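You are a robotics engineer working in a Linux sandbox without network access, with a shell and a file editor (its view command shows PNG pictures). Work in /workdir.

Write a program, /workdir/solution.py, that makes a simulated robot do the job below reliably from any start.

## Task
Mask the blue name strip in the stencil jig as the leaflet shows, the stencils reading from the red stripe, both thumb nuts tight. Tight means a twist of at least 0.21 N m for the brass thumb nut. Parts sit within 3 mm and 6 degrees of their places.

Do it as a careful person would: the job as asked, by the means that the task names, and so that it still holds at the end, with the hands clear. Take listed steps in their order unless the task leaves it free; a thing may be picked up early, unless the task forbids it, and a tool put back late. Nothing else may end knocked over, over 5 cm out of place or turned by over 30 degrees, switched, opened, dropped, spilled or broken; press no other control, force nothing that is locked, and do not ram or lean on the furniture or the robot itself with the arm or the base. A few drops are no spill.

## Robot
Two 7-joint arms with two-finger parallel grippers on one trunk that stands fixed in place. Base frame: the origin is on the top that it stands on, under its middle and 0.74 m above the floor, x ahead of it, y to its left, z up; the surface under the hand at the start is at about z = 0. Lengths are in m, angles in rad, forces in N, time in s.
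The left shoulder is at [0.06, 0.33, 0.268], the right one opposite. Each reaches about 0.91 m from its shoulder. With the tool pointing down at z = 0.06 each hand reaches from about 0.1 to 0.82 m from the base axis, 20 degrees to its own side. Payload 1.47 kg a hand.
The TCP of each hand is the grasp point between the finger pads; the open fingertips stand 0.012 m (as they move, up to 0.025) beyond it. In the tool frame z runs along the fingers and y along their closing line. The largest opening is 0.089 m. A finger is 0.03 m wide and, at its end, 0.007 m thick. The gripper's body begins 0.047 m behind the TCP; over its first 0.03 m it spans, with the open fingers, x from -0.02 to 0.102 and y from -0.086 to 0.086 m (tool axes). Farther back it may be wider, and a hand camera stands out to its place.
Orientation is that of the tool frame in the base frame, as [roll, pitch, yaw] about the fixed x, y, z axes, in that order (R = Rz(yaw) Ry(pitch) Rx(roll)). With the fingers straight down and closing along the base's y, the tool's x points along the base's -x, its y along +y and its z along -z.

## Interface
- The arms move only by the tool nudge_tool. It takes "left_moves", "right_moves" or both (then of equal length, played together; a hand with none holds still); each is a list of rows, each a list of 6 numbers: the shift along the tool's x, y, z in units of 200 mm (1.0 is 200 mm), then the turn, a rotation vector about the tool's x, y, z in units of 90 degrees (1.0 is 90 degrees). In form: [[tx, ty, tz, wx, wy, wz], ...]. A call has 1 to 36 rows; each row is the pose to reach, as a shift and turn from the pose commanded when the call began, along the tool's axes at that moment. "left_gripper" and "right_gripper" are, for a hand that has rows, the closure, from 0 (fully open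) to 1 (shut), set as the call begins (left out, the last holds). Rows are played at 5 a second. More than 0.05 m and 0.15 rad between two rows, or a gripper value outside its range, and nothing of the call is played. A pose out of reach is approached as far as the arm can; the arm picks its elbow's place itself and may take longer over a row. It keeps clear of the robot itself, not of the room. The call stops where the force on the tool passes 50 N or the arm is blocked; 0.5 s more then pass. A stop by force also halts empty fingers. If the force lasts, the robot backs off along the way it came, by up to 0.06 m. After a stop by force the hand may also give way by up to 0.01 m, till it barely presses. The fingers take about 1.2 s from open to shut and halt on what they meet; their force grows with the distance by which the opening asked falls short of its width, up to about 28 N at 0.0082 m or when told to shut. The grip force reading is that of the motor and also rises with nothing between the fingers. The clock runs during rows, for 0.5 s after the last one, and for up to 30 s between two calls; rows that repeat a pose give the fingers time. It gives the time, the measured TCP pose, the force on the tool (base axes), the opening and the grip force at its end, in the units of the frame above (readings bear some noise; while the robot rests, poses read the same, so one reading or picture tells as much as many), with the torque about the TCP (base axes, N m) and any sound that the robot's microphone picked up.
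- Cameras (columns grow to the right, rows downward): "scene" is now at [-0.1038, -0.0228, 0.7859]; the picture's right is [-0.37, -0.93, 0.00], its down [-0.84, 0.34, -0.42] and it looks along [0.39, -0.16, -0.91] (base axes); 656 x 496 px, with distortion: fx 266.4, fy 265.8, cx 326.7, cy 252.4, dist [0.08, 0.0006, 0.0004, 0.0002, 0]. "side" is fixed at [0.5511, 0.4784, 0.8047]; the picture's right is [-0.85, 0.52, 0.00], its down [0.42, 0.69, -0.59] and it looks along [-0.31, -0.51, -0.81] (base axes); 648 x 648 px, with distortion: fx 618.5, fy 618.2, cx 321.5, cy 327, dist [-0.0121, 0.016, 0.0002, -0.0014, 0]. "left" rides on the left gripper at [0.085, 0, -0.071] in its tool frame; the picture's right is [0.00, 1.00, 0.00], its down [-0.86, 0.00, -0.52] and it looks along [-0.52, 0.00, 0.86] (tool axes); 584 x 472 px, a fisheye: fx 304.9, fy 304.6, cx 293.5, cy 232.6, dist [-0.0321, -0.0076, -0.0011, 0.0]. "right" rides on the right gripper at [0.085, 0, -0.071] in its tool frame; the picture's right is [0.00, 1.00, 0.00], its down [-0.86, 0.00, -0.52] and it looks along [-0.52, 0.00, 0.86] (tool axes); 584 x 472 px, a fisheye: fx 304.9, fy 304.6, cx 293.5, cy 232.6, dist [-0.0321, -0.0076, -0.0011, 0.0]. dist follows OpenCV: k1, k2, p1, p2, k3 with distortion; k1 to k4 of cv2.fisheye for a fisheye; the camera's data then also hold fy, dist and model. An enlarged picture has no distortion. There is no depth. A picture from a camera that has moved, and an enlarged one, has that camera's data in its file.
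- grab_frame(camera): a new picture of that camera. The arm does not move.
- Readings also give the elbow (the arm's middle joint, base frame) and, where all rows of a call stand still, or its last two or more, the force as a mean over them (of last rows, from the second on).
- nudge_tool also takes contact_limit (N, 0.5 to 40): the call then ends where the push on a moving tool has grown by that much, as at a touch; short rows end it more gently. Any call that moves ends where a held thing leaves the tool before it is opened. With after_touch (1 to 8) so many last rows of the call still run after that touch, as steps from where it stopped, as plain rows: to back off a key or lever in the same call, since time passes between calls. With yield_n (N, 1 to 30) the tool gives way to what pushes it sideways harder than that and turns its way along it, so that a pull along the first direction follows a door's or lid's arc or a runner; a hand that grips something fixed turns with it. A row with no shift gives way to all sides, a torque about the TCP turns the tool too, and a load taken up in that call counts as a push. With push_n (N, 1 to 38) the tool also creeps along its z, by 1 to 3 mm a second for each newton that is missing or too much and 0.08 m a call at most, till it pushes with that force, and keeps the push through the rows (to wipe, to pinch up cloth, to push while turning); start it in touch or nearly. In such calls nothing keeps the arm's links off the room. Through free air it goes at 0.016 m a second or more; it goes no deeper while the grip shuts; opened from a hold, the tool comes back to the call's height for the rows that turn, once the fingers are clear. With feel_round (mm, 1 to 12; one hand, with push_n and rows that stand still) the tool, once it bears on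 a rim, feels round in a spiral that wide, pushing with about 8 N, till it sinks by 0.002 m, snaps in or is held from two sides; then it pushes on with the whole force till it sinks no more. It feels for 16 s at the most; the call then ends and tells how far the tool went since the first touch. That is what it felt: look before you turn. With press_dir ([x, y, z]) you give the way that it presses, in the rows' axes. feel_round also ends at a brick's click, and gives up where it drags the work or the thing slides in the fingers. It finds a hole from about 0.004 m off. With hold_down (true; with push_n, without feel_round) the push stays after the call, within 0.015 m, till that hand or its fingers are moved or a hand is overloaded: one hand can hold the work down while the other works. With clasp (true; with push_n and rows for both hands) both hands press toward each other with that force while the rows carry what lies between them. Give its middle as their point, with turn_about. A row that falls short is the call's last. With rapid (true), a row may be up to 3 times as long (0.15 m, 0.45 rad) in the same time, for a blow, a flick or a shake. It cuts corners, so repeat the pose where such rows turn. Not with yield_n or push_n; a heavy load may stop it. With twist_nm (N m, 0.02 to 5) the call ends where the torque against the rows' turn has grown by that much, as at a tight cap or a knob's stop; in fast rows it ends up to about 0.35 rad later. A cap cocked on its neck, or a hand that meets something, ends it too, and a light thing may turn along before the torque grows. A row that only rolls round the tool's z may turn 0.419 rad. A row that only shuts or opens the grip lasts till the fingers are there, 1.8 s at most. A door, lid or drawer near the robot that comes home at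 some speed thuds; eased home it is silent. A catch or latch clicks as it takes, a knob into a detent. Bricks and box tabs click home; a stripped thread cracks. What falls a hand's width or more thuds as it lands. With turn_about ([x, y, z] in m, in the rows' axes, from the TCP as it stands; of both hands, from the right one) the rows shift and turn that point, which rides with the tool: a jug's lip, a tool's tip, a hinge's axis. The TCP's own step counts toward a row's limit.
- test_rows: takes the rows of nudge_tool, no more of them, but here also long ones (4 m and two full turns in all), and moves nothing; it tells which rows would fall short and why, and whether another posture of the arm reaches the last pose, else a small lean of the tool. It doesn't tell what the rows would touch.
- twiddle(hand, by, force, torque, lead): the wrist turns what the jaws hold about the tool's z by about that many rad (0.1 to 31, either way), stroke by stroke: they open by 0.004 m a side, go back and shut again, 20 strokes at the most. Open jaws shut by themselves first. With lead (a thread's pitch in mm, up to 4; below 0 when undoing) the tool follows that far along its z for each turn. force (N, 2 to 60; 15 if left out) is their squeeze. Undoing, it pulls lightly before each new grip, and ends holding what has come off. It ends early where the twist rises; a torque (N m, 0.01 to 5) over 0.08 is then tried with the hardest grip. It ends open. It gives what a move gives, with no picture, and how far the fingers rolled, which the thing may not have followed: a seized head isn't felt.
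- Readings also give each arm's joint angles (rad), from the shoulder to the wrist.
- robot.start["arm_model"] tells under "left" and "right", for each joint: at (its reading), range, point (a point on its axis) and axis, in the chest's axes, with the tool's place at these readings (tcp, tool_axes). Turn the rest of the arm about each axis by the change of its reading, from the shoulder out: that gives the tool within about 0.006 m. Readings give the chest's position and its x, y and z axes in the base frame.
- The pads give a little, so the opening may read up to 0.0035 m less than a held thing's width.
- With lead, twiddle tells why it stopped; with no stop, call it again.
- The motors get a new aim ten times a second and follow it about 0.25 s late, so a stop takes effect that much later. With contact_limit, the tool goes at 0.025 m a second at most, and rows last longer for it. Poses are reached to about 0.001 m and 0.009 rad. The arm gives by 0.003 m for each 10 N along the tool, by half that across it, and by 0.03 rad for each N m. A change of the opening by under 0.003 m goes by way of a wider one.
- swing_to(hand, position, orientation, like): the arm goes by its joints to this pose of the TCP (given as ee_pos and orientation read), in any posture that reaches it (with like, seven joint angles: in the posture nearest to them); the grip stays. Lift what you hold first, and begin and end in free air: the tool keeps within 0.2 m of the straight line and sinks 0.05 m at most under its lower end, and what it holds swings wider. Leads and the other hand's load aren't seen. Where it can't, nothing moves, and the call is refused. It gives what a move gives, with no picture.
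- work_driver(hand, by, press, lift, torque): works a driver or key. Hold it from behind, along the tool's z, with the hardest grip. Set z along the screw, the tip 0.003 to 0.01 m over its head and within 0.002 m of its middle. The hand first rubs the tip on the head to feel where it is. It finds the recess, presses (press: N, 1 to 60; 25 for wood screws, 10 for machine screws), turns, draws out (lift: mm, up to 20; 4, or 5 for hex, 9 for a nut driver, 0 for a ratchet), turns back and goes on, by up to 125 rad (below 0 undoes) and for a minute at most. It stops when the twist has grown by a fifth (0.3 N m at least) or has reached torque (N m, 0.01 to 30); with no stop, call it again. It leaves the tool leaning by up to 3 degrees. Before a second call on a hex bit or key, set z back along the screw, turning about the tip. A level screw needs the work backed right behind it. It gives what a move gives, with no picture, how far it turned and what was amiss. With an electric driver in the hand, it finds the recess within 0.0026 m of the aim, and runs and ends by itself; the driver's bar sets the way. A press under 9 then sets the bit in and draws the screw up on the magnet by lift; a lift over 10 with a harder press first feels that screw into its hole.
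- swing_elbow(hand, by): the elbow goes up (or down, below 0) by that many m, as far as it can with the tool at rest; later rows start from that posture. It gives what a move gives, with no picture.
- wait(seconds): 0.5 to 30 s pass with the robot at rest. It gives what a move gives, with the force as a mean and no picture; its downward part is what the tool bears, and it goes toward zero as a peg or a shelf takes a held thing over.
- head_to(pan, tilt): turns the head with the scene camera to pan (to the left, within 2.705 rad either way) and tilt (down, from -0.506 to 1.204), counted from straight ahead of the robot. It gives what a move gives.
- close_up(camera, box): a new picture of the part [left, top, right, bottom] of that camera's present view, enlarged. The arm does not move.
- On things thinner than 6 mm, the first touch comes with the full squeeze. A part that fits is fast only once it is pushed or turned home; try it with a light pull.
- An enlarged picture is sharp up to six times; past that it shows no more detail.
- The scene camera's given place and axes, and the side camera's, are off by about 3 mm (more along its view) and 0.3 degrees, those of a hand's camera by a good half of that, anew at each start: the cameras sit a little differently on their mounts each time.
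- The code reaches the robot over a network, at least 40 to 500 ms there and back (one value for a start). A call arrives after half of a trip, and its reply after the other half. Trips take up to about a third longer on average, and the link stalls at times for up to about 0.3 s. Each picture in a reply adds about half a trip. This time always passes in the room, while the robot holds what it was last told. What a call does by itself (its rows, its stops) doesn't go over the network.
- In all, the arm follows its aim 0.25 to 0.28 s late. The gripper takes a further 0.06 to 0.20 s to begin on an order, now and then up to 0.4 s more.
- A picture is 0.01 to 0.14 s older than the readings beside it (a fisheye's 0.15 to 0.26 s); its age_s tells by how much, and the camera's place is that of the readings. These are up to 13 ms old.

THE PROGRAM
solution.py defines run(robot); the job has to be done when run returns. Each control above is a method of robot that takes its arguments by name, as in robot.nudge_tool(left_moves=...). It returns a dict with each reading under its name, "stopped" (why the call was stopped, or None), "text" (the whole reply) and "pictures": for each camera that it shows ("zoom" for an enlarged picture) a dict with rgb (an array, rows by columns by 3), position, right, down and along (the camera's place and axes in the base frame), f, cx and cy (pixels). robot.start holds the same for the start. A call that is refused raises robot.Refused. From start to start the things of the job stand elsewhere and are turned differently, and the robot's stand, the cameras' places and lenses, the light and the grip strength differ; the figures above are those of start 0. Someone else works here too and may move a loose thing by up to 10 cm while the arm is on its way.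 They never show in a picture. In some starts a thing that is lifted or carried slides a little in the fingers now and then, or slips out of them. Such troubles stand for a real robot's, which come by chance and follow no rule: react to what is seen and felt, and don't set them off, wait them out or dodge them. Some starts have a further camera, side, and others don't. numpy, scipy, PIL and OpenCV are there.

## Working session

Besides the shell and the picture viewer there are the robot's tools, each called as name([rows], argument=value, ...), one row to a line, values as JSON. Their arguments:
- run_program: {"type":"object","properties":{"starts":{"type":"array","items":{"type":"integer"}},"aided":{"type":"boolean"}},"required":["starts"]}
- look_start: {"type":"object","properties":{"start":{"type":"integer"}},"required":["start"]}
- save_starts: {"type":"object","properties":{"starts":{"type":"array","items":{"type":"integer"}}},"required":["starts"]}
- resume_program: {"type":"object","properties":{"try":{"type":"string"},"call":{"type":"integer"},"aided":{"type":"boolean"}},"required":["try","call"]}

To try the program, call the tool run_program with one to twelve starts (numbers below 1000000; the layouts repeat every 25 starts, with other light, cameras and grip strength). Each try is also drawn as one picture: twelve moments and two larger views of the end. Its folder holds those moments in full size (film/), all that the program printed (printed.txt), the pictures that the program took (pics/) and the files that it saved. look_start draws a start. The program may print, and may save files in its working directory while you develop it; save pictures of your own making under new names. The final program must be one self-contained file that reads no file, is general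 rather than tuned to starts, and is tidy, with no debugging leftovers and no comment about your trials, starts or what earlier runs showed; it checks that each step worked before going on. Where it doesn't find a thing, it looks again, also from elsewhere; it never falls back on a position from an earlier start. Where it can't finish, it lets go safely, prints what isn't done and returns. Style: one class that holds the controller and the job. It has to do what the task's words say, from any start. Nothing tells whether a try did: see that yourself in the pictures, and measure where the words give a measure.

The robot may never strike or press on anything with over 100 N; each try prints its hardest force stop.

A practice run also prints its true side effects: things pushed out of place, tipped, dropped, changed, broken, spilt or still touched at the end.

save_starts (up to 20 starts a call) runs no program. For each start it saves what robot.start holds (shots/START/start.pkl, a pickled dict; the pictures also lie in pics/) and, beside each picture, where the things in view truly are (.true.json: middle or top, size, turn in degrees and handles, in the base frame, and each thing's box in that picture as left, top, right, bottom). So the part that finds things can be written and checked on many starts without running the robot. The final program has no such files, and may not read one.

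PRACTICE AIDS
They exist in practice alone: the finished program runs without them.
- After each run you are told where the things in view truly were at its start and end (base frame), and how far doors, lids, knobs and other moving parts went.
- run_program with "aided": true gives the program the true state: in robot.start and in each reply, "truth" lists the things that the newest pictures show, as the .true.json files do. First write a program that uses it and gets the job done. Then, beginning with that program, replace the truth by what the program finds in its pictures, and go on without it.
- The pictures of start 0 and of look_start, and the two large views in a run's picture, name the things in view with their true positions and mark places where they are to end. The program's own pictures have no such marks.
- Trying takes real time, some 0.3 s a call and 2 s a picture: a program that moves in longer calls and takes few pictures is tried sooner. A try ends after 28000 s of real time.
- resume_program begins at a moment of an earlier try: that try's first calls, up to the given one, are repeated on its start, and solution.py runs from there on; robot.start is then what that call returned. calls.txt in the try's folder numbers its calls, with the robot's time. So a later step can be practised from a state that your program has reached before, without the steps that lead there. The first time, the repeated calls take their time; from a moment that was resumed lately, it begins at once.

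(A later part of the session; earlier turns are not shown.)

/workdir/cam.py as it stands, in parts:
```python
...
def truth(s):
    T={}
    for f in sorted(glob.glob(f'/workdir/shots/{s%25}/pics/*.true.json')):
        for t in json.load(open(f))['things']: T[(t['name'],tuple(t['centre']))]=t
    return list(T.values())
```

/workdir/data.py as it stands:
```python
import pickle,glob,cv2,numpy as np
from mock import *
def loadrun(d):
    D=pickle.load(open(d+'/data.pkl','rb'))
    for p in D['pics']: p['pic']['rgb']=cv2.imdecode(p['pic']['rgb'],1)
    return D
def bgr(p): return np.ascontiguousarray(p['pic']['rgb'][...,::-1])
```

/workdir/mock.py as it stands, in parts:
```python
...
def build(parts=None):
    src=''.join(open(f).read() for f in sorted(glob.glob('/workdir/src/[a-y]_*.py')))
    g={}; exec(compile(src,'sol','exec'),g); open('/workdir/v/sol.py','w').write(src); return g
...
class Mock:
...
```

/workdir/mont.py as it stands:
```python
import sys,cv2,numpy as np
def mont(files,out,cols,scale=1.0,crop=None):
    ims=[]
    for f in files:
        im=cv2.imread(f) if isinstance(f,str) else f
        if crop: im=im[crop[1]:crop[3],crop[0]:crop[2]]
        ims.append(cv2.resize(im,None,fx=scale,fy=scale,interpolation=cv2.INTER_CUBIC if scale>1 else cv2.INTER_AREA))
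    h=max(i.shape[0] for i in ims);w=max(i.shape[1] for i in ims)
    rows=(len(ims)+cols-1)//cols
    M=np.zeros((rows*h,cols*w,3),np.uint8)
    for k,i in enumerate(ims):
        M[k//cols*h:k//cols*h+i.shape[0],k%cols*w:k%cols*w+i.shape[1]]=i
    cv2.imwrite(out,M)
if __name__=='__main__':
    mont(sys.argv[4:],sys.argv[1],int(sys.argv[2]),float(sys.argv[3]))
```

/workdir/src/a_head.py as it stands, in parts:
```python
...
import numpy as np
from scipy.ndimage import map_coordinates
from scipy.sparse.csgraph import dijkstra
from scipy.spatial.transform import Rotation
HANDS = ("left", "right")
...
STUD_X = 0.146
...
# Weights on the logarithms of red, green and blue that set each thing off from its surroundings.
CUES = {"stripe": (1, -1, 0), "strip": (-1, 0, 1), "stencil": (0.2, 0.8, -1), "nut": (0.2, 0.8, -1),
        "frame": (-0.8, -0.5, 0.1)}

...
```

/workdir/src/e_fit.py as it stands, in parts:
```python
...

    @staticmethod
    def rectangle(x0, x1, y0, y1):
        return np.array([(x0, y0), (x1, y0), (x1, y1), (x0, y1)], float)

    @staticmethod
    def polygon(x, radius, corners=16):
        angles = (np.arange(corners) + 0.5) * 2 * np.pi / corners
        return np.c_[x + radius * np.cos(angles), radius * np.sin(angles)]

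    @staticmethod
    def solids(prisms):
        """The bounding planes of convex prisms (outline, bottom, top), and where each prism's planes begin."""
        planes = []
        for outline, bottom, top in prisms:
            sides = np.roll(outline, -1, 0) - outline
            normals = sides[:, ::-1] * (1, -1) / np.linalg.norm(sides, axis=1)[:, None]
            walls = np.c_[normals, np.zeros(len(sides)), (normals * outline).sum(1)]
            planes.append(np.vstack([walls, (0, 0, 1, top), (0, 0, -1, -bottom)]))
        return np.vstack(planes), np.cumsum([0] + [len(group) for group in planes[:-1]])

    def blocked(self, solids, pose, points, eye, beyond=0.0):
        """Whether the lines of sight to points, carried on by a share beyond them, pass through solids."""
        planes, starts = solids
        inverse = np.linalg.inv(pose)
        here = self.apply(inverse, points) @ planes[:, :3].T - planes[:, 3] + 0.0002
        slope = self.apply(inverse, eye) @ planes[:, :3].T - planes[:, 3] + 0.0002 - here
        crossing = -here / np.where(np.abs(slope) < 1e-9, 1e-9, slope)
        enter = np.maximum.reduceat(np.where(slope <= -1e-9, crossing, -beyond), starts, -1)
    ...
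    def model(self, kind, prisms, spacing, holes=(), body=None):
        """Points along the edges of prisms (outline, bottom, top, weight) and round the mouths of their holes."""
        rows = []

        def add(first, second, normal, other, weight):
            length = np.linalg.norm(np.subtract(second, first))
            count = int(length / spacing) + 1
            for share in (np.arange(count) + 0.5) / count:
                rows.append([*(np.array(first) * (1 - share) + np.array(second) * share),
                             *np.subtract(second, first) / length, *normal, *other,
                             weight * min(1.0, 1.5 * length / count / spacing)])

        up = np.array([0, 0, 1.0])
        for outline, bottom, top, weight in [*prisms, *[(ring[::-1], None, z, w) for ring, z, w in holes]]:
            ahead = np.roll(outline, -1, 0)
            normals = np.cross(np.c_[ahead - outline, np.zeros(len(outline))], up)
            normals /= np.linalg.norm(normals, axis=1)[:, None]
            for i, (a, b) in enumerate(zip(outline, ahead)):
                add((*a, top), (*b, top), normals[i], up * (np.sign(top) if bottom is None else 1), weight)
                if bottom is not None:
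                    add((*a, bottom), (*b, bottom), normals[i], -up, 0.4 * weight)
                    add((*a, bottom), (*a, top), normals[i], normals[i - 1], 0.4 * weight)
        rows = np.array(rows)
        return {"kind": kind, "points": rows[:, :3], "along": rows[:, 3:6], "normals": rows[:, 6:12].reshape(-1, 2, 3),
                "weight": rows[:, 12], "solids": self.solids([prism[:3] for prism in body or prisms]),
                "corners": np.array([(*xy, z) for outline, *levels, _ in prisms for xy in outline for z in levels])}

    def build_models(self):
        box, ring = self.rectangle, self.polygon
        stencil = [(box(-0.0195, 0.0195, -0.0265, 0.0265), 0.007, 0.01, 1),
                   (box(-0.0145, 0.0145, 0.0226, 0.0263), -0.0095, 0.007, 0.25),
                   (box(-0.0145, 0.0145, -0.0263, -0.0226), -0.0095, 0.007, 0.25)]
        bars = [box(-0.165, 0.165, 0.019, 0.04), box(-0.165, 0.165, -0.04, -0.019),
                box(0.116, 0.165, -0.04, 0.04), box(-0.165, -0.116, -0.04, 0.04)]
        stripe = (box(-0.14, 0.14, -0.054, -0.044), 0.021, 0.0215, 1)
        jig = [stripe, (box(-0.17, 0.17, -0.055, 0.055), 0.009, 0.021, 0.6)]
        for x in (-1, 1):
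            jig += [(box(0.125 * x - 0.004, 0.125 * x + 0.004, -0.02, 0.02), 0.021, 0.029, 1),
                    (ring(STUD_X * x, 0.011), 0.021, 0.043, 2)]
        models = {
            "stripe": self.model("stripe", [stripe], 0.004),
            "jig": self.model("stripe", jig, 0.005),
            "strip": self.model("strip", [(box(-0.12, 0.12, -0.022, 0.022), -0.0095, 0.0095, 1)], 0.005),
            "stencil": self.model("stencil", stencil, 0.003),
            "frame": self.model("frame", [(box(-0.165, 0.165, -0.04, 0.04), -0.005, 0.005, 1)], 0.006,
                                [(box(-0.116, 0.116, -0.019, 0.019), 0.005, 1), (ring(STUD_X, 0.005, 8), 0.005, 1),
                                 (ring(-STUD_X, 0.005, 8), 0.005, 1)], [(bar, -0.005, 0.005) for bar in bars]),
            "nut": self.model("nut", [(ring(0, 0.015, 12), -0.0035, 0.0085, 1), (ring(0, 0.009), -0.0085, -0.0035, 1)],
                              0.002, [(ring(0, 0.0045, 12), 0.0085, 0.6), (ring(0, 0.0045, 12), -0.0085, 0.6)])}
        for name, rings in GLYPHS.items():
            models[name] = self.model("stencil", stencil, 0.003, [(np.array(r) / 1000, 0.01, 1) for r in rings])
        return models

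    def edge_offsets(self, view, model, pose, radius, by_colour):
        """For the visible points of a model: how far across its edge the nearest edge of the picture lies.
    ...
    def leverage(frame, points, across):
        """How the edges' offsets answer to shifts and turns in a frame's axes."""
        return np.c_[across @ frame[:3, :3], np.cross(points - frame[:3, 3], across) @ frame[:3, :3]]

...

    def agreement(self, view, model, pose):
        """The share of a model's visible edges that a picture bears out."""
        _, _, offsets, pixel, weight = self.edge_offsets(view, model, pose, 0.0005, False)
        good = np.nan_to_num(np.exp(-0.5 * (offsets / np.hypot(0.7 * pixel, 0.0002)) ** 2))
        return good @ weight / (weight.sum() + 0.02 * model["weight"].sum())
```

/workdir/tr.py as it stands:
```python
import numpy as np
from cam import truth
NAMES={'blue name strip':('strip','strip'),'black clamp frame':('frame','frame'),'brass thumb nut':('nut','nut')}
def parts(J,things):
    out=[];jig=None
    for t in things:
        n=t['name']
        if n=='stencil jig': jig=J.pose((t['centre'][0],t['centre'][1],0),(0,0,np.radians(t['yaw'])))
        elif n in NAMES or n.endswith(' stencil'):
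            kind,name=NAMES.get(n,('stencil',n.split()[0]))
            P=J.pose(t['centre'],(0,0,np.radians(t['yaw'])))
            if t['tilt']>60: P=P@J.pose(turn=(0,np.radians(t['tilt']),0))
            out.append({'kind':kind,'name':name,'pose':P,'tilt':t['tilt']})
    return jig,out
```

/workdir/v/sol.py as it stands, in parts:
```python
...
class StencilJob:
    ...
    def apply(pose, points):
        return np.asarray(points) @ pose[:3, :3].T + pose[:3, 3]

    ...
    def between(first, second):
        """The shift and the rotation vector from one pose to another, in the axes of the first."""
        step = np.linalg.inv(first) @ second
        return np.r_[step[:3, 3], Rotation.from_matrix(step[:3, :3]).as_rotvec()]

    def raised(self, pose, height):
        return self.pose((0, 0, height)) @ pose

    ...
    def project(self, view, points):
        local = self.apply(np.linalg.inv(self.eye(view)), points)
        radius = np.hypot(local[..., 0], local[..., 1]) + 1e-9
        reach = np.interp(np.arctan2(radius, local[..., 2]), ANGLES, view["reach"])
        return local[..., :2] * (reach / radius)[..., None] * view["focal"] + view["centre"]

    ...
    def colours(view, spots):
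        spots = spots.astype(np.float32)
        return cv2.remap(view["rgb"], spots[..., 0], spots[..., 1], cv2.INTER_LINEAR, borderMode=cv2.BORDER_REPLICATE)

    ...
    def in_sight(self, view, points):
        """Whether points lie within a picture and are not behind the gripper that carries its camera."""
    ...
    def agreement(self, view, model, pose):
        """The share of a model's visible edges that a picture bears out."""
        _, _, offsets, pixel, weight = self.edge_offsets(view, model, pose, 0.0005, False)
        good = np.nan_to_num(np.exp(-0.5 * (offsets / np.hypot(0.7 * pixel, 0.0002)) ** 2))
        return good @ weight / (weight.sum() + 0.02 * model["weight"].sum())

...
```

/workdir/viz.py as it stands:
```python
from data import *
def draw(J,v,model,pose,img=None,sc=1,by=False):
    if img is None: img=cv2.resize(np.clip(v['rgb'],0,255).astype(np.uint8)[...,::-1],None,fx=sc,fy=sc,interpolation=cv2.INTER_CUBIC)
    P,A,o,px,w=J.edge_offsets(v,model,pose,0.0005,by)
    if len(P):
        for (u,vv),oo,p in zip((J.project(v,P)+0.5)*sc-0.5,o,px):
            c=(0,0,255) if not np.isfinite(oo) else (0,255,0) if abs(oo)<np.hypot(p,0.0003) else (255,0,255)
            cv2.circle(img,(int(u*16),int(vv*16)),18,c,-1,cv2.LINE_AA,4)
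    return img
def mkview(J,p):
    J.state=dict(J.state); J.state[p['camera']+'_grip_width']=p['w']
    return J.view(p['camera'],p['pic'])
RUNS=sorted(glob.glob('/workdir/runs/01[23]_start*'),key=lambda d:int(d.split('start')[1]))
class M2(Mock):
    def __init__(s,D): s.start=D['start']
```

View /workdir/v/a.png

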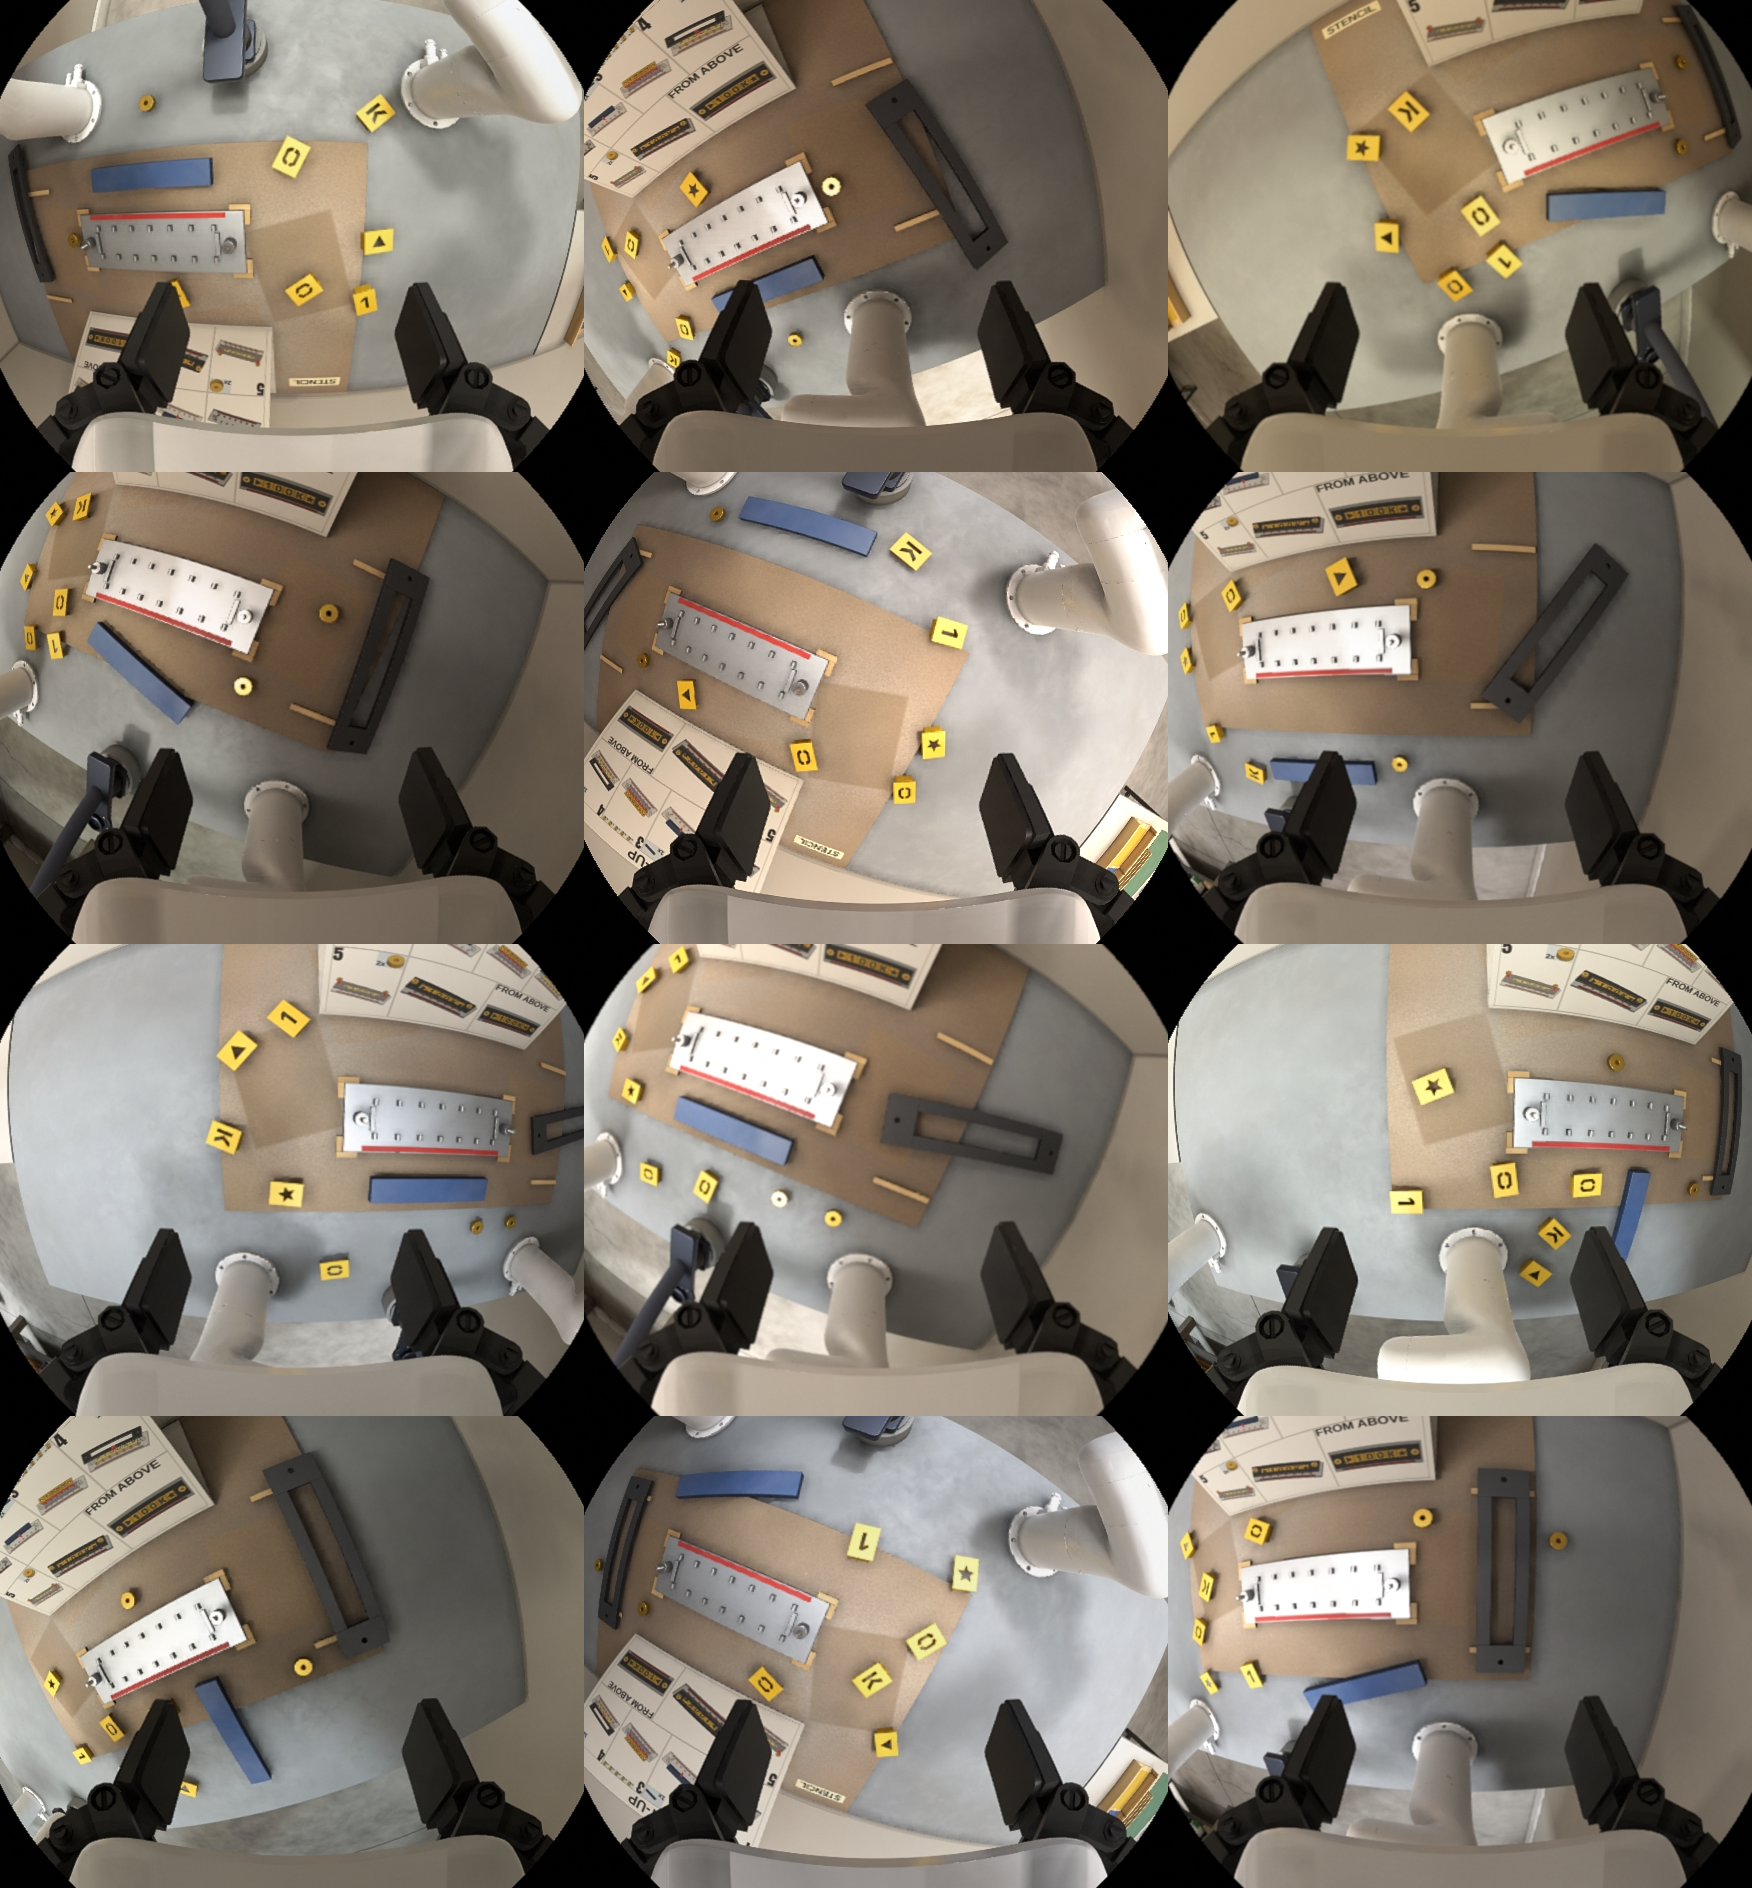

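```bash
cd /workdir; cat > t7.py <<'E'
from viz import *
from mont import mont
ims=[]
for d in [RUNS[0],RUNS[6],RUNS[9]]:
    D=loadrun(d)
    for p in D['pics']:
        if p['tag'][0] in('near','look'): ims.append(cv2.resize(bgr(p),(292,292 if p['pic']['rgb'].shape[0]>500 else 236),interpolation=cv2.INTER_AREA))
mont(ims,'v/a.png',7)
E
python t7.py
```

```text
(no output)
```

View /workdir/v/a.png

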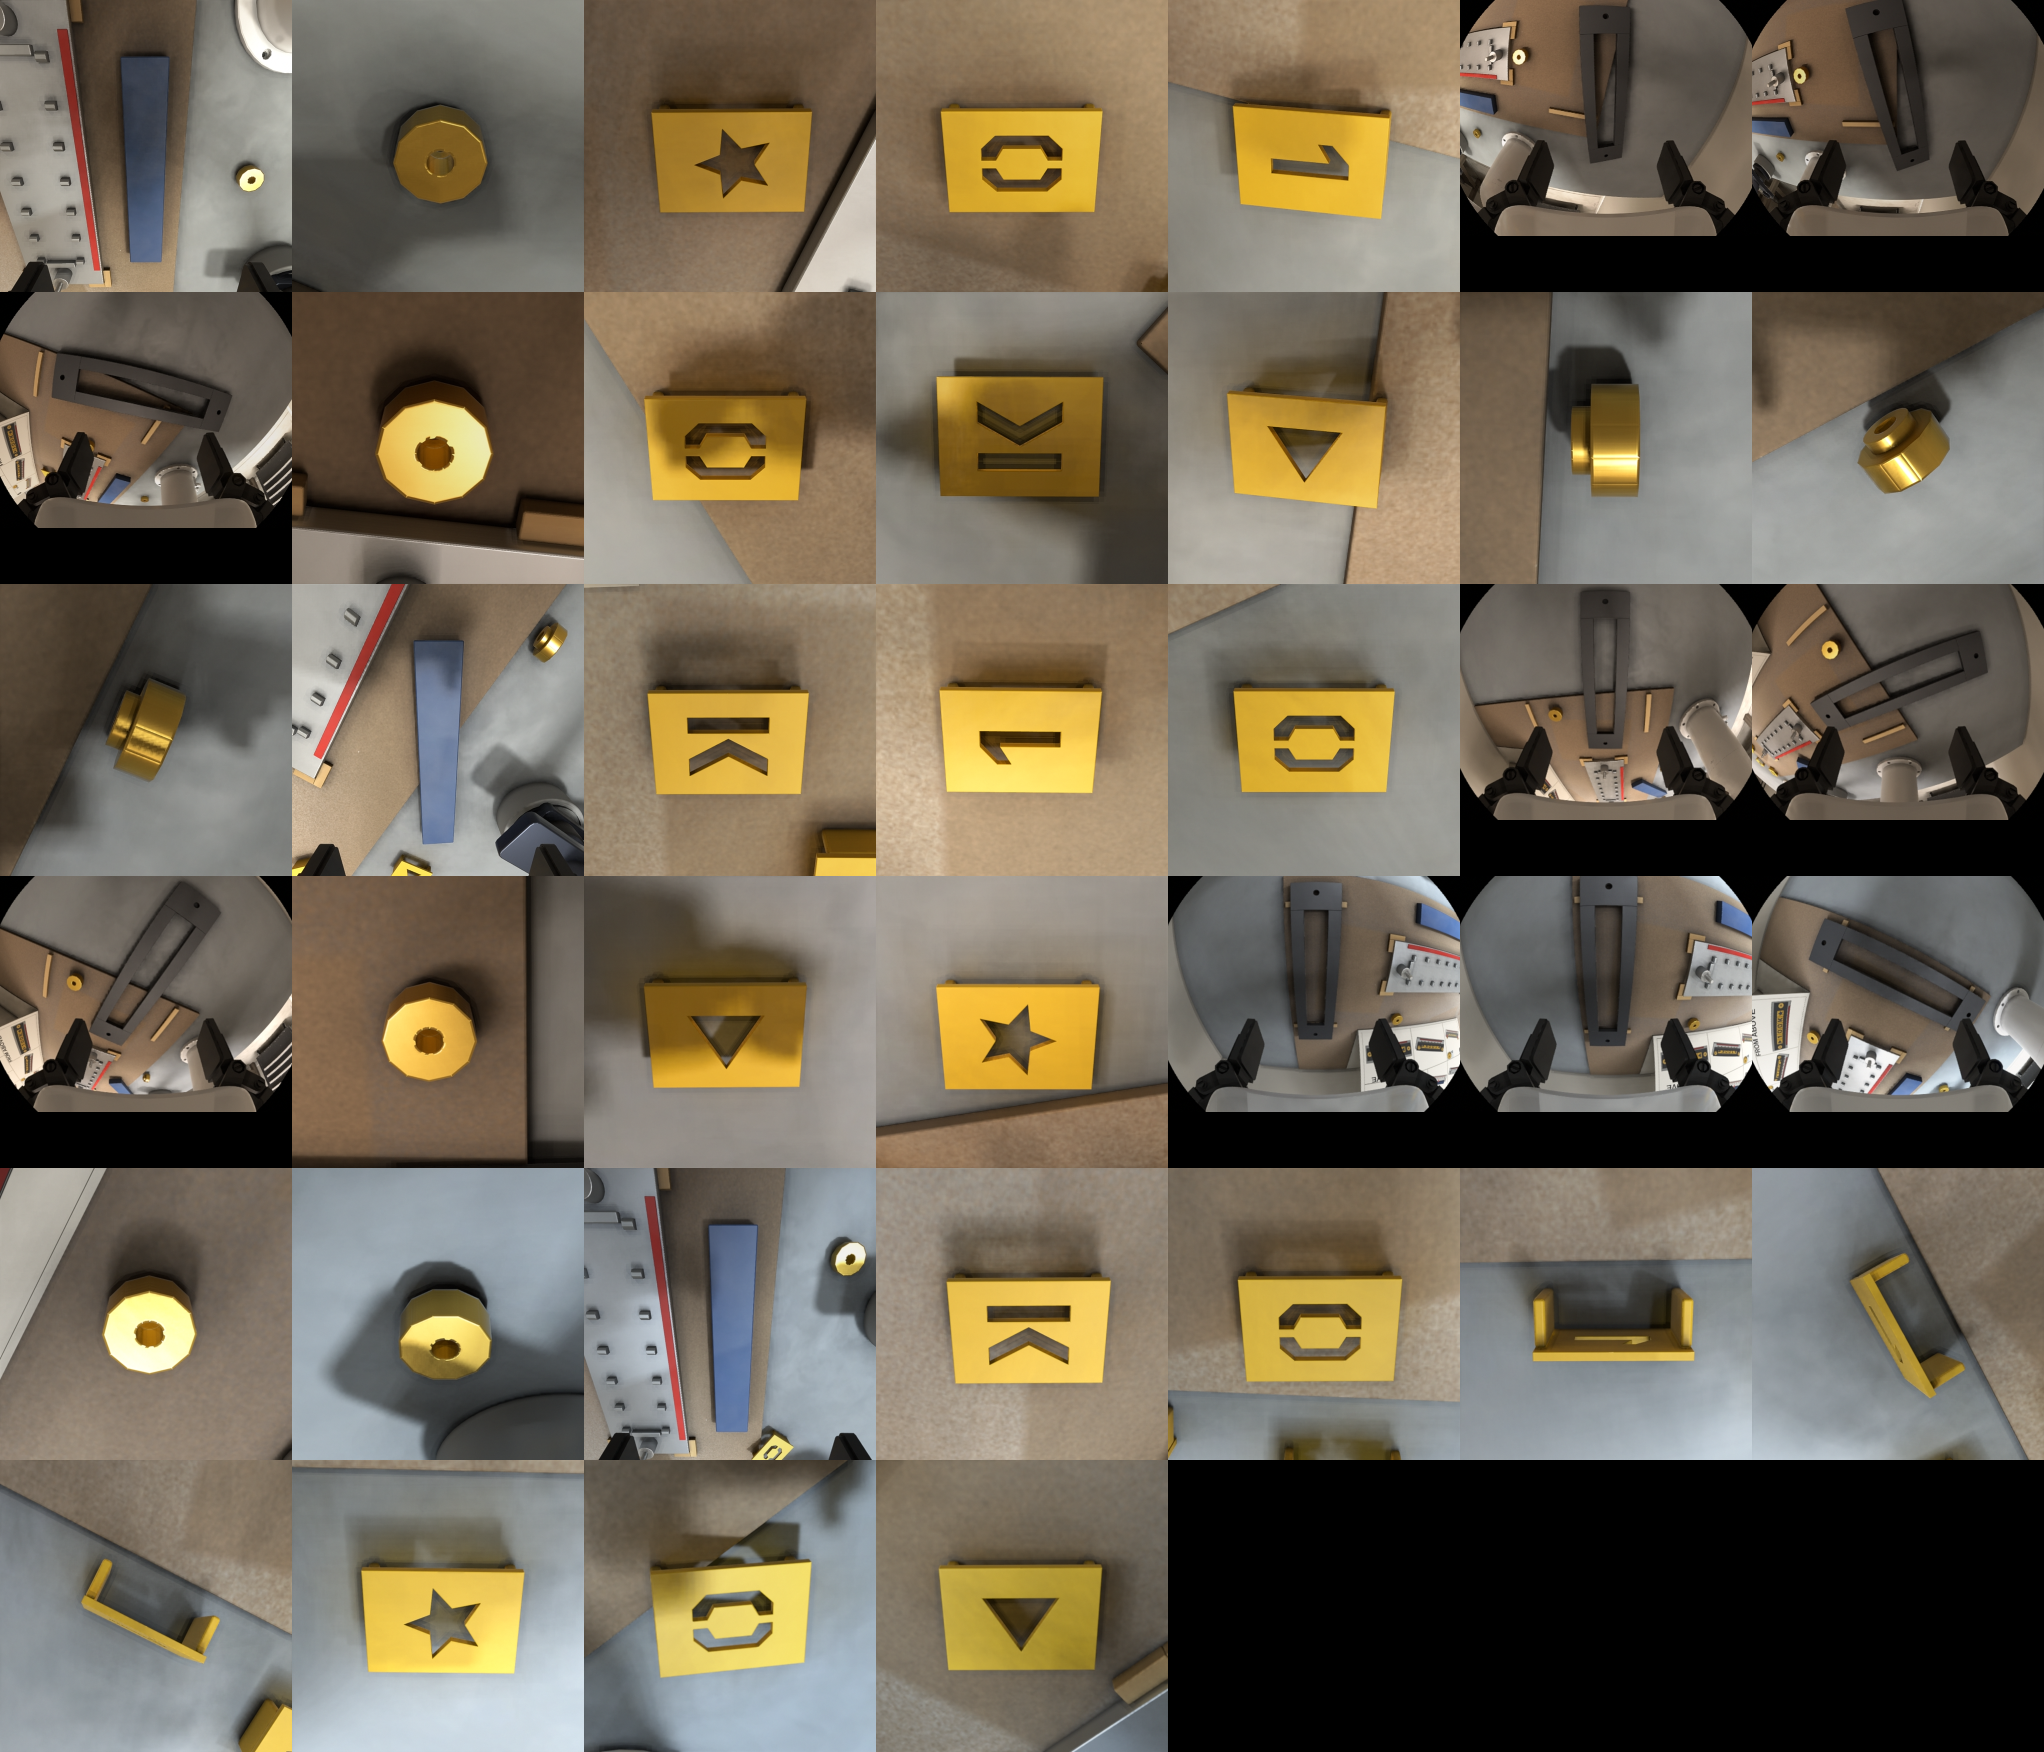

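```bash
cd /workdir; python - <<'E'
import re
p='src/e_fit.py'; s=open(p).read()
s=s.replace('''                "corners": np.array([(*xy, z) for outline, *levels, _ in prisms for xy in outline for z in levels])}''',
'''                "bodies": [np.array([(*xy, z) for xy in prism[0] for z in prism[1:3]]) for prism in body or prisms]}''')
s=s.replace('''        stripe = (box(-0.14, 0.14, -0.054, -0.044), 0.021, 0.0215, 1)
        jig = [stripe, (box(-0.17, 0.17, -0.055, 0.055), 0.009, 0.021, 0.6)]
        for x in (-1, 1):
            jig += [(box(0.125 * x - 0.004, 0.125 * x + 0.004, -0.02, 0.02), 0.021, 0.029, 1),
                    (ring(STUD_X * x, 0.011), 0.021, 0.043, 2)]
''','''        stripe = (box(-0.1405, 0.1405, -0.0543, -0.044), 0.0208, 0.0211, 1)
        jig = [stripe, (box(-0.1693, 0.1693, -0.0544, 0.0544), 0.009, 0.0208, 0.6)]
        for x in (-1, 1):
            jig += [(box(0.1245 * x - 0.0037, 0.1245 * x + 0.0037, -0.0192, 0.0192), 0.0208, 0.028, 1),
                    (ring(STUD_X * x, 0.011), 0.0208, 0.0427, 2)]
''')
a=s.index('    @staticmethod\n    def trust'); b=s.index('    def agreement')
s=s[:a]+'''    @staticmethod
    def solve(lever, edges, radius, spread, strayed):
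        """The step that best takes up the edges' offsets, leaving out missing edges and playing down far ones."""
        offsets, pixel, weight = edges[2:]
        noise, stiffness = np.hypot(0.4 * pixel, 0.12 * radius), 1 / np.array(spread, float) ** 2
        step = np.zeros(len(stiffness))
        for _ in range(4):
            trust = 0.3 * weight / noise ** 2 / (1 + ((offsets - lever @ step) / (2 * noise)) ** 2) ** 1.5
            weighted = lever.T * np.nan_to_num(trust)
            step = np.linalg.solve(weighted @ lever + np.diag(stiffness),
                                   weighted @ np.nan_to_num(offsets) - stiffness * strayed)
        return step

    def refine(self, view, model, pose, spread, coarse=(), fine=(), prior=None):
        """Moves a model onto a picture's edges, first by colour and then by all edges, for each search radius.

        The spread tells how far the pose may stray from the prior, in shifts and turns of the prior's axes.
        """
        prior = pose if prior is None else prior
        for by_colour, radius in [(True, r) for r in coarse] + [(False, r) for r in fine]:
            edges = self.edge_offsets(view, model, pose, radius, by_colour)
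            frame = self.pose(pose[:3, 3], prior[:3, :3])
            step = self.solve(self.leverage(frame, *edges[:2]), edges, radius, spread, self.between(prior, pose))
            pose = frame @ self.pose(step[:3], step[3:]) @ np.linalg.inv(frame) @ pose
        return pose

'''+s[b:]
open(p,'w').write(s)
p='src/a_head.py'; s=open(p).read()
s=s.replace('from scipy.ndimage import map_coordinates\n','')
s=s.replace('''CUES = {"stripe": (1, -1, 0), "strip": (-1, 0, 1), "stencil": (0.2, 0.8, -1), "nut": (0.2, 0.8, -1),
        "frame": (-0.8, -0.5, 0.1)}''','''CUES = {"stripe": (1.5, -1.5, 0), "strip": (-2, 0, 2), "stencil": (-2, 4, -2), "nut": (-2, 4, -2),
        "frame": (-1.6, -1, 0.2)}''')
open(p,'w').write(s)
E
cat > src/f_find.py <<'E'

    # ------------------------------------------------------------------ finding things

    def chart(self, view, kind, middle, reach, cell):
        """A level map round a place that tells, from 0 to 1, how far each cell stands out in a kind's colour."""
        line = np.arange(-reach, reach, cell)
        points = middle + np.dstack([*np.meshgrid(line, line), np.zeros((len(line), len(line)))])
        seen = self.in_sight(view, points)
        cue = self.cue(kind, self.colours(view, self.project(view, points))).astype(np.float32)
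        cue[~seen] = np.median(cue[seen]) if seen.any() else 0
        cue = cv2.morphologyEx(cue, cv2.MORPH_TOPHAT, np.ones((int(0.031 / cell) * 2 + 1,) * 2, np.uint8))
        return {"points": points, "cell": cell, "eye": self.eye(view)[:3, 3], "seen": seen,
                "values": np.clip(1.25 * cue - 0.25, 0, 1) * seen}

    def shadow(self, chart, kind, pose):
        """The cells of a chart that a thing covers, as the chart's camera sees it."""
        mask, corner, eye = np.zeros(chart["seen"].shape, np.uint8), chart["points"][0, 0], chart["eye"]
        for body in self.models[kind]["bodies"]:
            sight = self.apply(pose, body) - eye
            cells = (eye + sight * (corner[2] - eye[2]) / np.minimum(sight[:, 2:], -0.01) - corner) / chart["cell"]
            cv2.fillConvexPoly(mask, cv2.convexHull((16 * cells[:, :2]).astype(np.int32)), 1, shift=4)
        return mask

    def stamp(self, chart, kind, pose):
        """Weights that set the cells under a thing against those just round it."""
        inside = self.shadow(chart, kind, pose)
        border = cv2.dilate(inside, np.ones((3, 3), np.uint8), iterations=3) - inside
        return (inside / max(inside.sum(), 1) - border / max(border.sum(), 1)).astype(np.float32)

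    def search(self, chart, kind, poses):
        """Slides a thing over a chart in each of these poses; gives (score, pose) for each one's best place."""
        found = []
        for pose in poses:
            stamp = self.stamp(chart, kind, pose)
            x, y, width, height = cv2.boundingRect((stamp != 0).astype(np.uint8))
            scores = cv2.matchTemplate(chart["values"], stamp[y:y + height, x:x + width], cv2.TM_CCORR)
            _, score, _, (column, row) = cv2.minMaxLoc(scores)
            found.append((score, self.pose(chart["cell"] * np.array([column - x, row - y, 0])) @ pose))
        return sorted(found, key=lambda match: -match[0])

    def find_stripe(self, view):
        """The jig's pose from its red stripe, and how much of the stripe bears it out."""
        middle = np.array([0.35, -0.2, 0.021])
        chart = self.chart(view, "stripe", middle, 0.7, 0.004)
        poses = [self.pose(middle * (1, 1, 0), (0, 0, yaw)) for yaw in np.arange(60) * np.pi / 60]
        score, jig = self.search(chart, "stripe", poses)[0]
        flipped = jig @ self.pose((0, -0.0983, 0), (0, 0, np.pi))
        plate = np.array([[(x, y, 0.021) for x in np.linspace(-0.11, 0.11, 12) for y in (-0.038, -0.01, 0.01, 0.04)]])
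        jig = min((jig, flipped), key=lambda pose: np.std(np.log(self.colours(
            view, self.project(view, self.apply(pose, plate))) + 10), axis=2).mean())
        spread = (0.02, 0.02, 0.004, 1e-5, 1e-5, 0.1)
        jig = self.refine(view, self.models["stripe"], jig, spread, (0.012, 0.012, 0.006, 0.003))
        return self.raised(jig, -jig[2, 3]), score

    def adjust(self, views):
        """Fits the jig's place, and how the hand cameras sit on their mounts, to views of the empty jig."""
        first = self.jig
        spread = (0.01, 0.01, 1e-5, 1e-5, 1e-5, 0.03) + (0.0015, 0.0015, 0.003, 0.002, 0.002, 0.002) * 2
        stages = [("stripe", radius) for radius in (0.01, 0.01, 0.005, 0.003, 0.002)]
        for name, radius in stages + [("jig", radius) for radius in (0.002, 0.0015, 0.001, 0.001, 0.0005, 0.0005)]:
            found = [self.edge_offsets(view, self.models[name], self.jig, radius, name == "stripe") for view in views]
            lever = np.vstack([np.hstack([self.leverage(self.jig, *edges[:2])] + [
                -self.leverage(self.eye(view), *edges[:2]) * (view["camera"] == hand) for hand in HANDS])
                for view, edges in zip(views, found)])
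            strayed = np.concatenate([self.between(first, self.jig)]
                                     + [self.between(np.eye(4), self.mount[hand]) for hand in HANDS])
            edges = [np.concatenate(column) for column in zip(*found)]
            steps = self.solve(lever, edges, radius, spread, strayed).reshape(3, 2, 3)
            self.jig = self.jig @ self.pose(*steps[0])
            self.mount = {hand: self.mount[hand] @ self.pose(*step) for hand, step in zip(HANDS, steps[1:])}
E
cat > t8.py <<'E'
from viz import *
from tr import parts
from cam import truth
import time
np.set_printoptions(precision=1,suppress=True,linewidth=150)
g=build()
for n in range(25):
    J=g['StencilJob'](Mock(n)); jig,_=parts(J,truth(n)); out=[]
    t=time.time()
    for c,p in J.robot.start['pictures'].items():
        P,s=J.find_stripe(J.view(c,p)); out.append(f"{c} {s:.2f} {J.between(jig,P)[[0,1,5]]*1000}")
    print(n,' | '.join(out),round(time.time()-t,1))
E
python t8.py
```

```text
0 scene 0.41 [ 1.1  0.  -2.8] | right 0.46 [ 1.1 -1.3 -5.7] | left 0.60 [2.8 0.3 2.9] | side 0.24 [-81.9  -6.3   1.1] 0.6
1 scene 0.41 [1.6 0.9 4.9] | right 0.36 [0.3 1.  4.5] | left 0.44 [ 5.1  1.7 -0.8] | side 0.22 [116.9   2.6   1.7] 0.5
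2 scene 0.53 [ 3.6 -3.6  2.3] | right 0.34 [-0.2 -2.9 -0.5] | left 0.52 [ 4.2  2.8 -0.1] | side 0.45 [-0.5  7.5  2.8] 0.5
3 scene 0.23 [-116.9    2.7    1.3] | right 0.28 [-0.4 -2.2 -0. ] | left 0.56 [ 4.7  6.8 -1.4] | side 0.49 [-5.8  5.6  1.2] 0.5
4 scene 0.14 [-182.9    0.3   -3.6] | right 0.64 [-3.8  2.7  6.8] | left 0.24 [0.9 1.8 3.7] | side 0.38 [-2.5 -0.6  4. ] 0.5
5 scene 0.53 [ 3.2 -2.2  4.1] | right 0.36 [-1.1  0.8 -2.8] | left 0.44 [ 3.2  0.2 -2.4] | side 0.43 [2.  5.1 0.6] 0.5
6 scene 0.58 [ 5.9 -5.1 -3.7] | right 0.15 [ 163.   424.8 2717.7] | left 0.53 [ 6.7 -0.8  0.8] | side 0.48 [-0.9  6.1  3. ] 0.5
7 scene 0.64 [-5.1  6.5  2.1] | right 0.47 [2.4 0.4 0.4] | left 0.61 [ 8.8  2.5 -0.3] | side 0.48 [-2.7  4.7  1. ] 0.5
8 scene 0.29 [-7.5  3.8  6. ] | right 0.39 [ 0.9  2.7 -1.7] | left 0.52 [ 4.4  1.2 -4.7] | side 0.60 [1.3 5.9 2.9] 0.5
9 scene 0.66 [11.4  8.3  4.9] | right 0.15 [ 175.   403.8 2796.4] | left 0.09 [-95.9   4.9 155.6] | side 0.43 [-6.   3.8 -1.5] 0.5
10 scene 0.25 [29.1 -3.1  1.5] | right 0.47 [0.7 0.6 1.2] | left 0.44 [-63.5   0.2   5.6] | side 0.68 [2.6 5.  3.9] 0.5
11 scene 0.61 [-4.5  5.3  3.2] | right 0.37 [ 1.8 -2.7  0.5] | left 0.65 [3.2 2.7 1.2] | side 0.54 [-9.1 -0.5 -0.2] 0.5
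12 scene 0.42 [-49.9   3.7  -1. ] | right 0.31 [ 0.8 -2.6 -0.6] | left 0.27 [-145.1    1.3   -2.4] | side 0.47 [-1.5  5.3 -2.5] 0.5
13 scene 0.09 [-158.2    1.6  -18.4] | right 0.35 [ 0.6 -1.4 -2.7] | left 0.50 [ 3.1  0.8 -3.2] | side 0.46 [-2.   0.5  1.7] 0.5
14 scene 0.26 [  5.8 -10.  -12.1] | right 0.28 [ 0.2  1.5 -0.6] | left 0.42 [-43.4   1.4   4.6] | side 0.40 [-0.9  7.5  4.1] 0.5
15 scene 0.68 [-6.7 -1.5 -3.1] | right 0.37 [ 0.9  1.  -2.2] | left 0.57 [ 5.3 -0.4  3. ] | side 0.68 [9.4 2.6 2.6] 0.5
16 scene 0.53 [-1.9 10.9  1.1] | right 0.34 [-0.2 -6.8 -0.5] | left 0.53 [ 5.8 -1.3 -4. ] | side 0.62 [5.  2.8 3.3] 0.5
17 scene 0.58 [ 1.3  1.7 -1.6] | right 0.61 [-5.8  5.5  0.1] | left 0.56 [ 2.5 -1.2 -6.7] | side 0.36 [-0.1 -3.4 -1.6] 0.5
18 scene 0.56 [ 4.6  0.4 -3.2] | right 0.40 [ 1.7 -3.  -1.9] | left 0.57 [ 5.  -1.7 -6.5] | side 0.09 [-316.1 -425.3   -6.9] 0.5
19 scene 0.46 [11.   8.6 -1.2] | right 0.48 [-2.1  1.4  1.3] | left 0.62 [ 4.8  1.1 -3.7] | side 0.66 [-4.8 -2.1 -2.1] 0.5
20 scene 0.07 [ 221.2  -33.3 -254.2] | right 0.40 [-2.5 -1.  -3.9] | left 0.24 [ 9.1 -0.8  7.1] | side 0.57 [1.7 7.7 3.5] 0.5
21 scene 0.43 [   -4.9   -98.5 -3138.5] | right 0.46 [-1.   2.6 -0.1] | left 0.49 [  -38.9   -99.5 -3138.1] | side 0.10 [147.2  -2.3 -11.3] 0.5
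22 scene 0.40 [75.1 -6.9 -2.2] | right 0.44 [2.1 2.  0.4] | left 0.22 [-45.   -2.3  -9.4] | side 0.46 [2.2 6.2 0.5] 0.5
23 scene 0.57 [ 9.4  2.3 -2.1] | right 0.04 [  14.2  327.3 -801.3] | left 0.52 [ 2.7  3.2 -3.1] | side 0.47 [2.  2.8 1.8] 0.5
24 scene 0.61 [ 6.2 -0.8 -2.7] | right 0.38 [0.1 1.7 1.2] | left 0.09 [64.5  1.4  2.1] | side 0.70 [-0.4 -1.3  0.4] 0.5
```

```bash
cd /workdir; python - <<'E'
p='src/f_find.py'; s=open(p).read()
s=s.replace('''        inside = self.shadow(chart, kind, pose)
        border = cv2.dilate(inside, np.ones((3, 3), np.uint8), iterations=3) - inside
''','''        covered = self.shadow(chart, kind, pose)
        inside = cv2.erode(covered, cv2.getStructuringElement(cv2.MORPH_CROSS, (3, 3)))
        border = cv2.dilate(covered, cv2.getStructuringElement(cv2.MORPH_ELLIPSE, (7, 7))) - covered
''')
a=s.index('    def find_stripe'); b=s.index('    def adjust')
s=s[:a]+'''    def find_stripe(self, views):
        """The jig's rough pose from its red stripe, which faces the robot, and the score of that match."""
        middle = np.array([0.35, -0.2, 0.021])
        charts = [self.chart(view, "stripe", middle, 0.7, 0.003) for view in views]
        chart = {**charts[0], "values": np.max([chart["values"] for chart in charts], 0)}
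        score, jig = self.search(chart, "stripe", [self.pose(middle * (1, 1, 0), (0, 0, -yaw))
                                                   for yaw in np.arange(90) * np.pi / 90])[0]
        return jig, score

'''+s[b:]
open(p,'w').write(s)
E
cat > t8.py <<'E'
from viz import *
from tr import parts
from cam import truth
import time
np.set_printoptions(precision=1,suppress=True,linewidth=150)
g=build()
for n in range(25):
    J=g['StencilJob'](Mock(n)); jig,_=parts(J,truth(n)); out=[]
    t=time.time()
    V={c:J.view(c,p) for c,p in J.robot.start['pictures'].items()}
    for vs in (V.values(),[V[c] for c in V if c!='side']):
        P,s=J.find_stripe(vs); out.append(f"{s:.2f} {J.between(jig,P)[[0,1,5]]*1000}")
    print(n,' | '.join(out),round(time.time()-t,1))
for d in RUNS:
    D=loadrun(d); J=g['StencilJob'](M2(D)); jig,_=parts(J,D['truth'])
    V=[mkview(J,p) for p in D['pics'] if p['tag'][0]=='jig']
    J.jig,s=J.find_stripe([mkview(J,D['pics'][0])]); e0=J.between(jig,J.jig)[[0,1,5]]*1000
    t=time.time(); J.adjust(V)
    print(d[-8:],round(s,2),e0,J.between(jig,J.jig)[[0,1,5]]*1000,*[J.between(np.eye(4),J.mount[h])*1000 for h in('left','right')],np.array([100*J.agreement(v,J.models['jig'],J.jig) for v in V]).astype(int),round(time.time()-t,1))
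    pickle.dump((J.jig,J.mount),open(d+'/cal.pkl','wb'))
E
python t8.py
```

```text
0 0.87 [1. 1. 0.] | 0.92 [1. 1. 0.] 1.0
1 0.90 [1. 2. 0.] | 0.89 [-2. -1.  0.] 1.0
2 0.93 [ 0. -1.  0.] | 1.00 [ 0. -1.  0.] 0.9
3 0.92 [-5.  5.  0.] | 0.81 [-2.  5.  0.] 0.9
4 0.99 [-3.  1.  0.] | 0.99 [-3.  1.  0.] 1.0
5 0.95 [ 0. -1.  0.] | 0.93 [ 0. -1.  0.] 0.9
6 0.83 [ 2. -2.  0.] | 0.91 [ 2. -2.  0.] 1.0
7 0.91 [-6.  2.  0.] | 0.91 [-6.  2.  0.] 0.9
8 0.99 [0. 2. 0.] | 0.86 [ 0. -1.  0.] 1.0
9 0.73 [9. 7. 0.] | 0.90 [ 9. 10.  0.] 0.9
10 0.95 [1. 2. 0.] | 0.93 [ 1. -1.  0.] 0.9
11 0.73 [-5.  2.  0.] | 0.89 [-5.  5.  0.] 0.9
12 0.93 [-3.  2.  0.] | 0.83 [-3.  2.  0.] 0.9
13 0.93 [-1. -2.  0.] | 0.82 [-1. -2.  0.] 1.0
14 0.73 [-3.  2.  0.] | 0.70 [-3.  2.  0.] 0.9
15 0.84 [-6. -1.  0.] | 0.93 [-6. -1.  0.] 1.0
16 0.66 [1. 2. 0.] | 0.52 [ 1. -4.  0.] 0.9
17 0.84 [-2.  2.  0.] | 0.84 [-2.  2.  0.] 1.0
18 0.98 [ 1. -1.  0.] | 0.98 [ 1. -1.  0.] 0.9
19 0.72 [-6. -1.  0.] | 0.78 [3. 2. 0.] 0.9
20 0.91 [-2.  4.  0.] | 0.74 [-2.  1.  0.] 0.9
21 0.98 [-3. -1.  0.] | 0.98 [-3. -1.  0.] 1.0
22 0.64 [ 1. -1.  0.] | 0.61 [  7.   -4.  -34.9] 0.9
23 0.98 [1. 2. 0.] | 0.98 [1. 2. 0.] 1.1
24 0.93 [ 1. -2.  0.] | 0.93 [4. 1. 0.] 0.9
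3_start0 0.92 [1. 1. 0.] [-0.5 -0.3 -1.8] [ 0.4 -0.8 -1.9 -0.2  1.4  1.8] [ 1.  -0.2 -1.7 -2.7  3.7 -0.2] [82 86 82 86 85 85] 0.1
3_start1 0.71 [ 1. -1.  0.] [0.1 0.3 1.6] [-0.  -0.9 -1.6 -1.9 -0.2 -2. ] [-0.5  1.8 -1.8 -2.  -0.5  2.4] [79 86 80 82 85 82] 0.1
3_start2 0.83 [0. 2. 0.] [-0.2 -0.1  1.5] [ 1.4 -0.5  0.5 -0.8 -1.   0.9] [ 1.1  0.4 -0.2 -2.7 -0.2 -1.5] [82 85 83 86 87 86] 0.1
3_start3 0.83 [-5. -4.  0.] [-0.4  0.7  1.4] [ 1.1 -2.2 -5.9  1.9  0.5 -1. ] [ 0.9  1.6 -1.   0.3  0.7  1.4] [77 86 79 85 87 85] 0.1
2_start4 0.81 [3. 1. 0.] [-9.5 -5.8  2.9] [0. 0. 0. 0. 0. 0.] [ -0.7   2.3 -24.7   1.1  -0.2   0. ] [49 50 53] 0.1
3_start5 0.8 [3. 2. 0.] [17.5 -5.8 -2.1] [  0.    2.6 -25.1   1.2   0.5   2.2] [  0.7   4.2 -26.7   0.7   0.3  -2. ] [42 46 46 48 53 52] 0.1
2_start6 0.85 [2. 1. 0.] [ 0.2 -0.6  1.7] [ 0.5 -0.2 -1.4 -1.4  3.8 -0.6] [ 2.  -0.6  0.3  1.3  4.7  3. ] [81 86 80 87 89 85] 0.1
3_start7 0.93 [3. 2. 0.] [14.4 -4.6 -0.8] [  0.6  -0.  -23.9  -1.8   1.3   1.1] [  2.    3.3 -21.    0.3   1.7  -0.4] [40 53 51 49 51 39] 0.1
3_start8 0.8 [3. 2. 0.] [ 6.1 -2.7  0.8] [  1.5   0.4 -10.3  -0.8  -0.3   0.7] [ 0.7  1.1 -8.1  1.3  1.5 -0.5] [50 57 53 53 56 51] 0.1
3_start9 0.85 [ 3. -2.  0.] [ 5.6 -1.9 -0.8] [-1.6 -0.6 -8.4 -0.  -0.5  0.7] [ 1.   1.1 -8.   2.1  0.8 -0.4] [45 56 54 55 57 53] 0.1
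_start10 0.88 [ 4. -1.  0.] [11.7 -3.8  2.7] [ -0.6  -0.5 -13.3   0.   -2.   -0.3] [  0.8   3.1 -16.6  -0.8   1.2   0. ] [42 45 49 44 50 45] 0.1
_start11 0.85 [ 1. -1.  0.] [ 0.6 -0.2  2.4] [-1.   0.1 -1.8 -0.5 -0.2  0.3] [0.2 0.7 0.6 1.2 1.6 0.2] [78 85 80 85 89 85] 0.1
_start13 0.83 [-1. -2.  0.] [ 7.6 -2.5  0.7] [  0.1   1.  -10.1  -2.2  -2.   -0.9] [ 1.   0.7 -9.4  0.6  2.1  0.8] [54 52 53 50 55 49] 0.1
_start23 0.76 [ 1. -1.  0.] [-0.3  0.1 -1.2] [ 0.5 -1.6  2.5  3.5 -1.  -1.1] [ 0.6  0.3 -6.9  4.3  2.5  1.4] [77 82 81 85 87 85] 0.1
```

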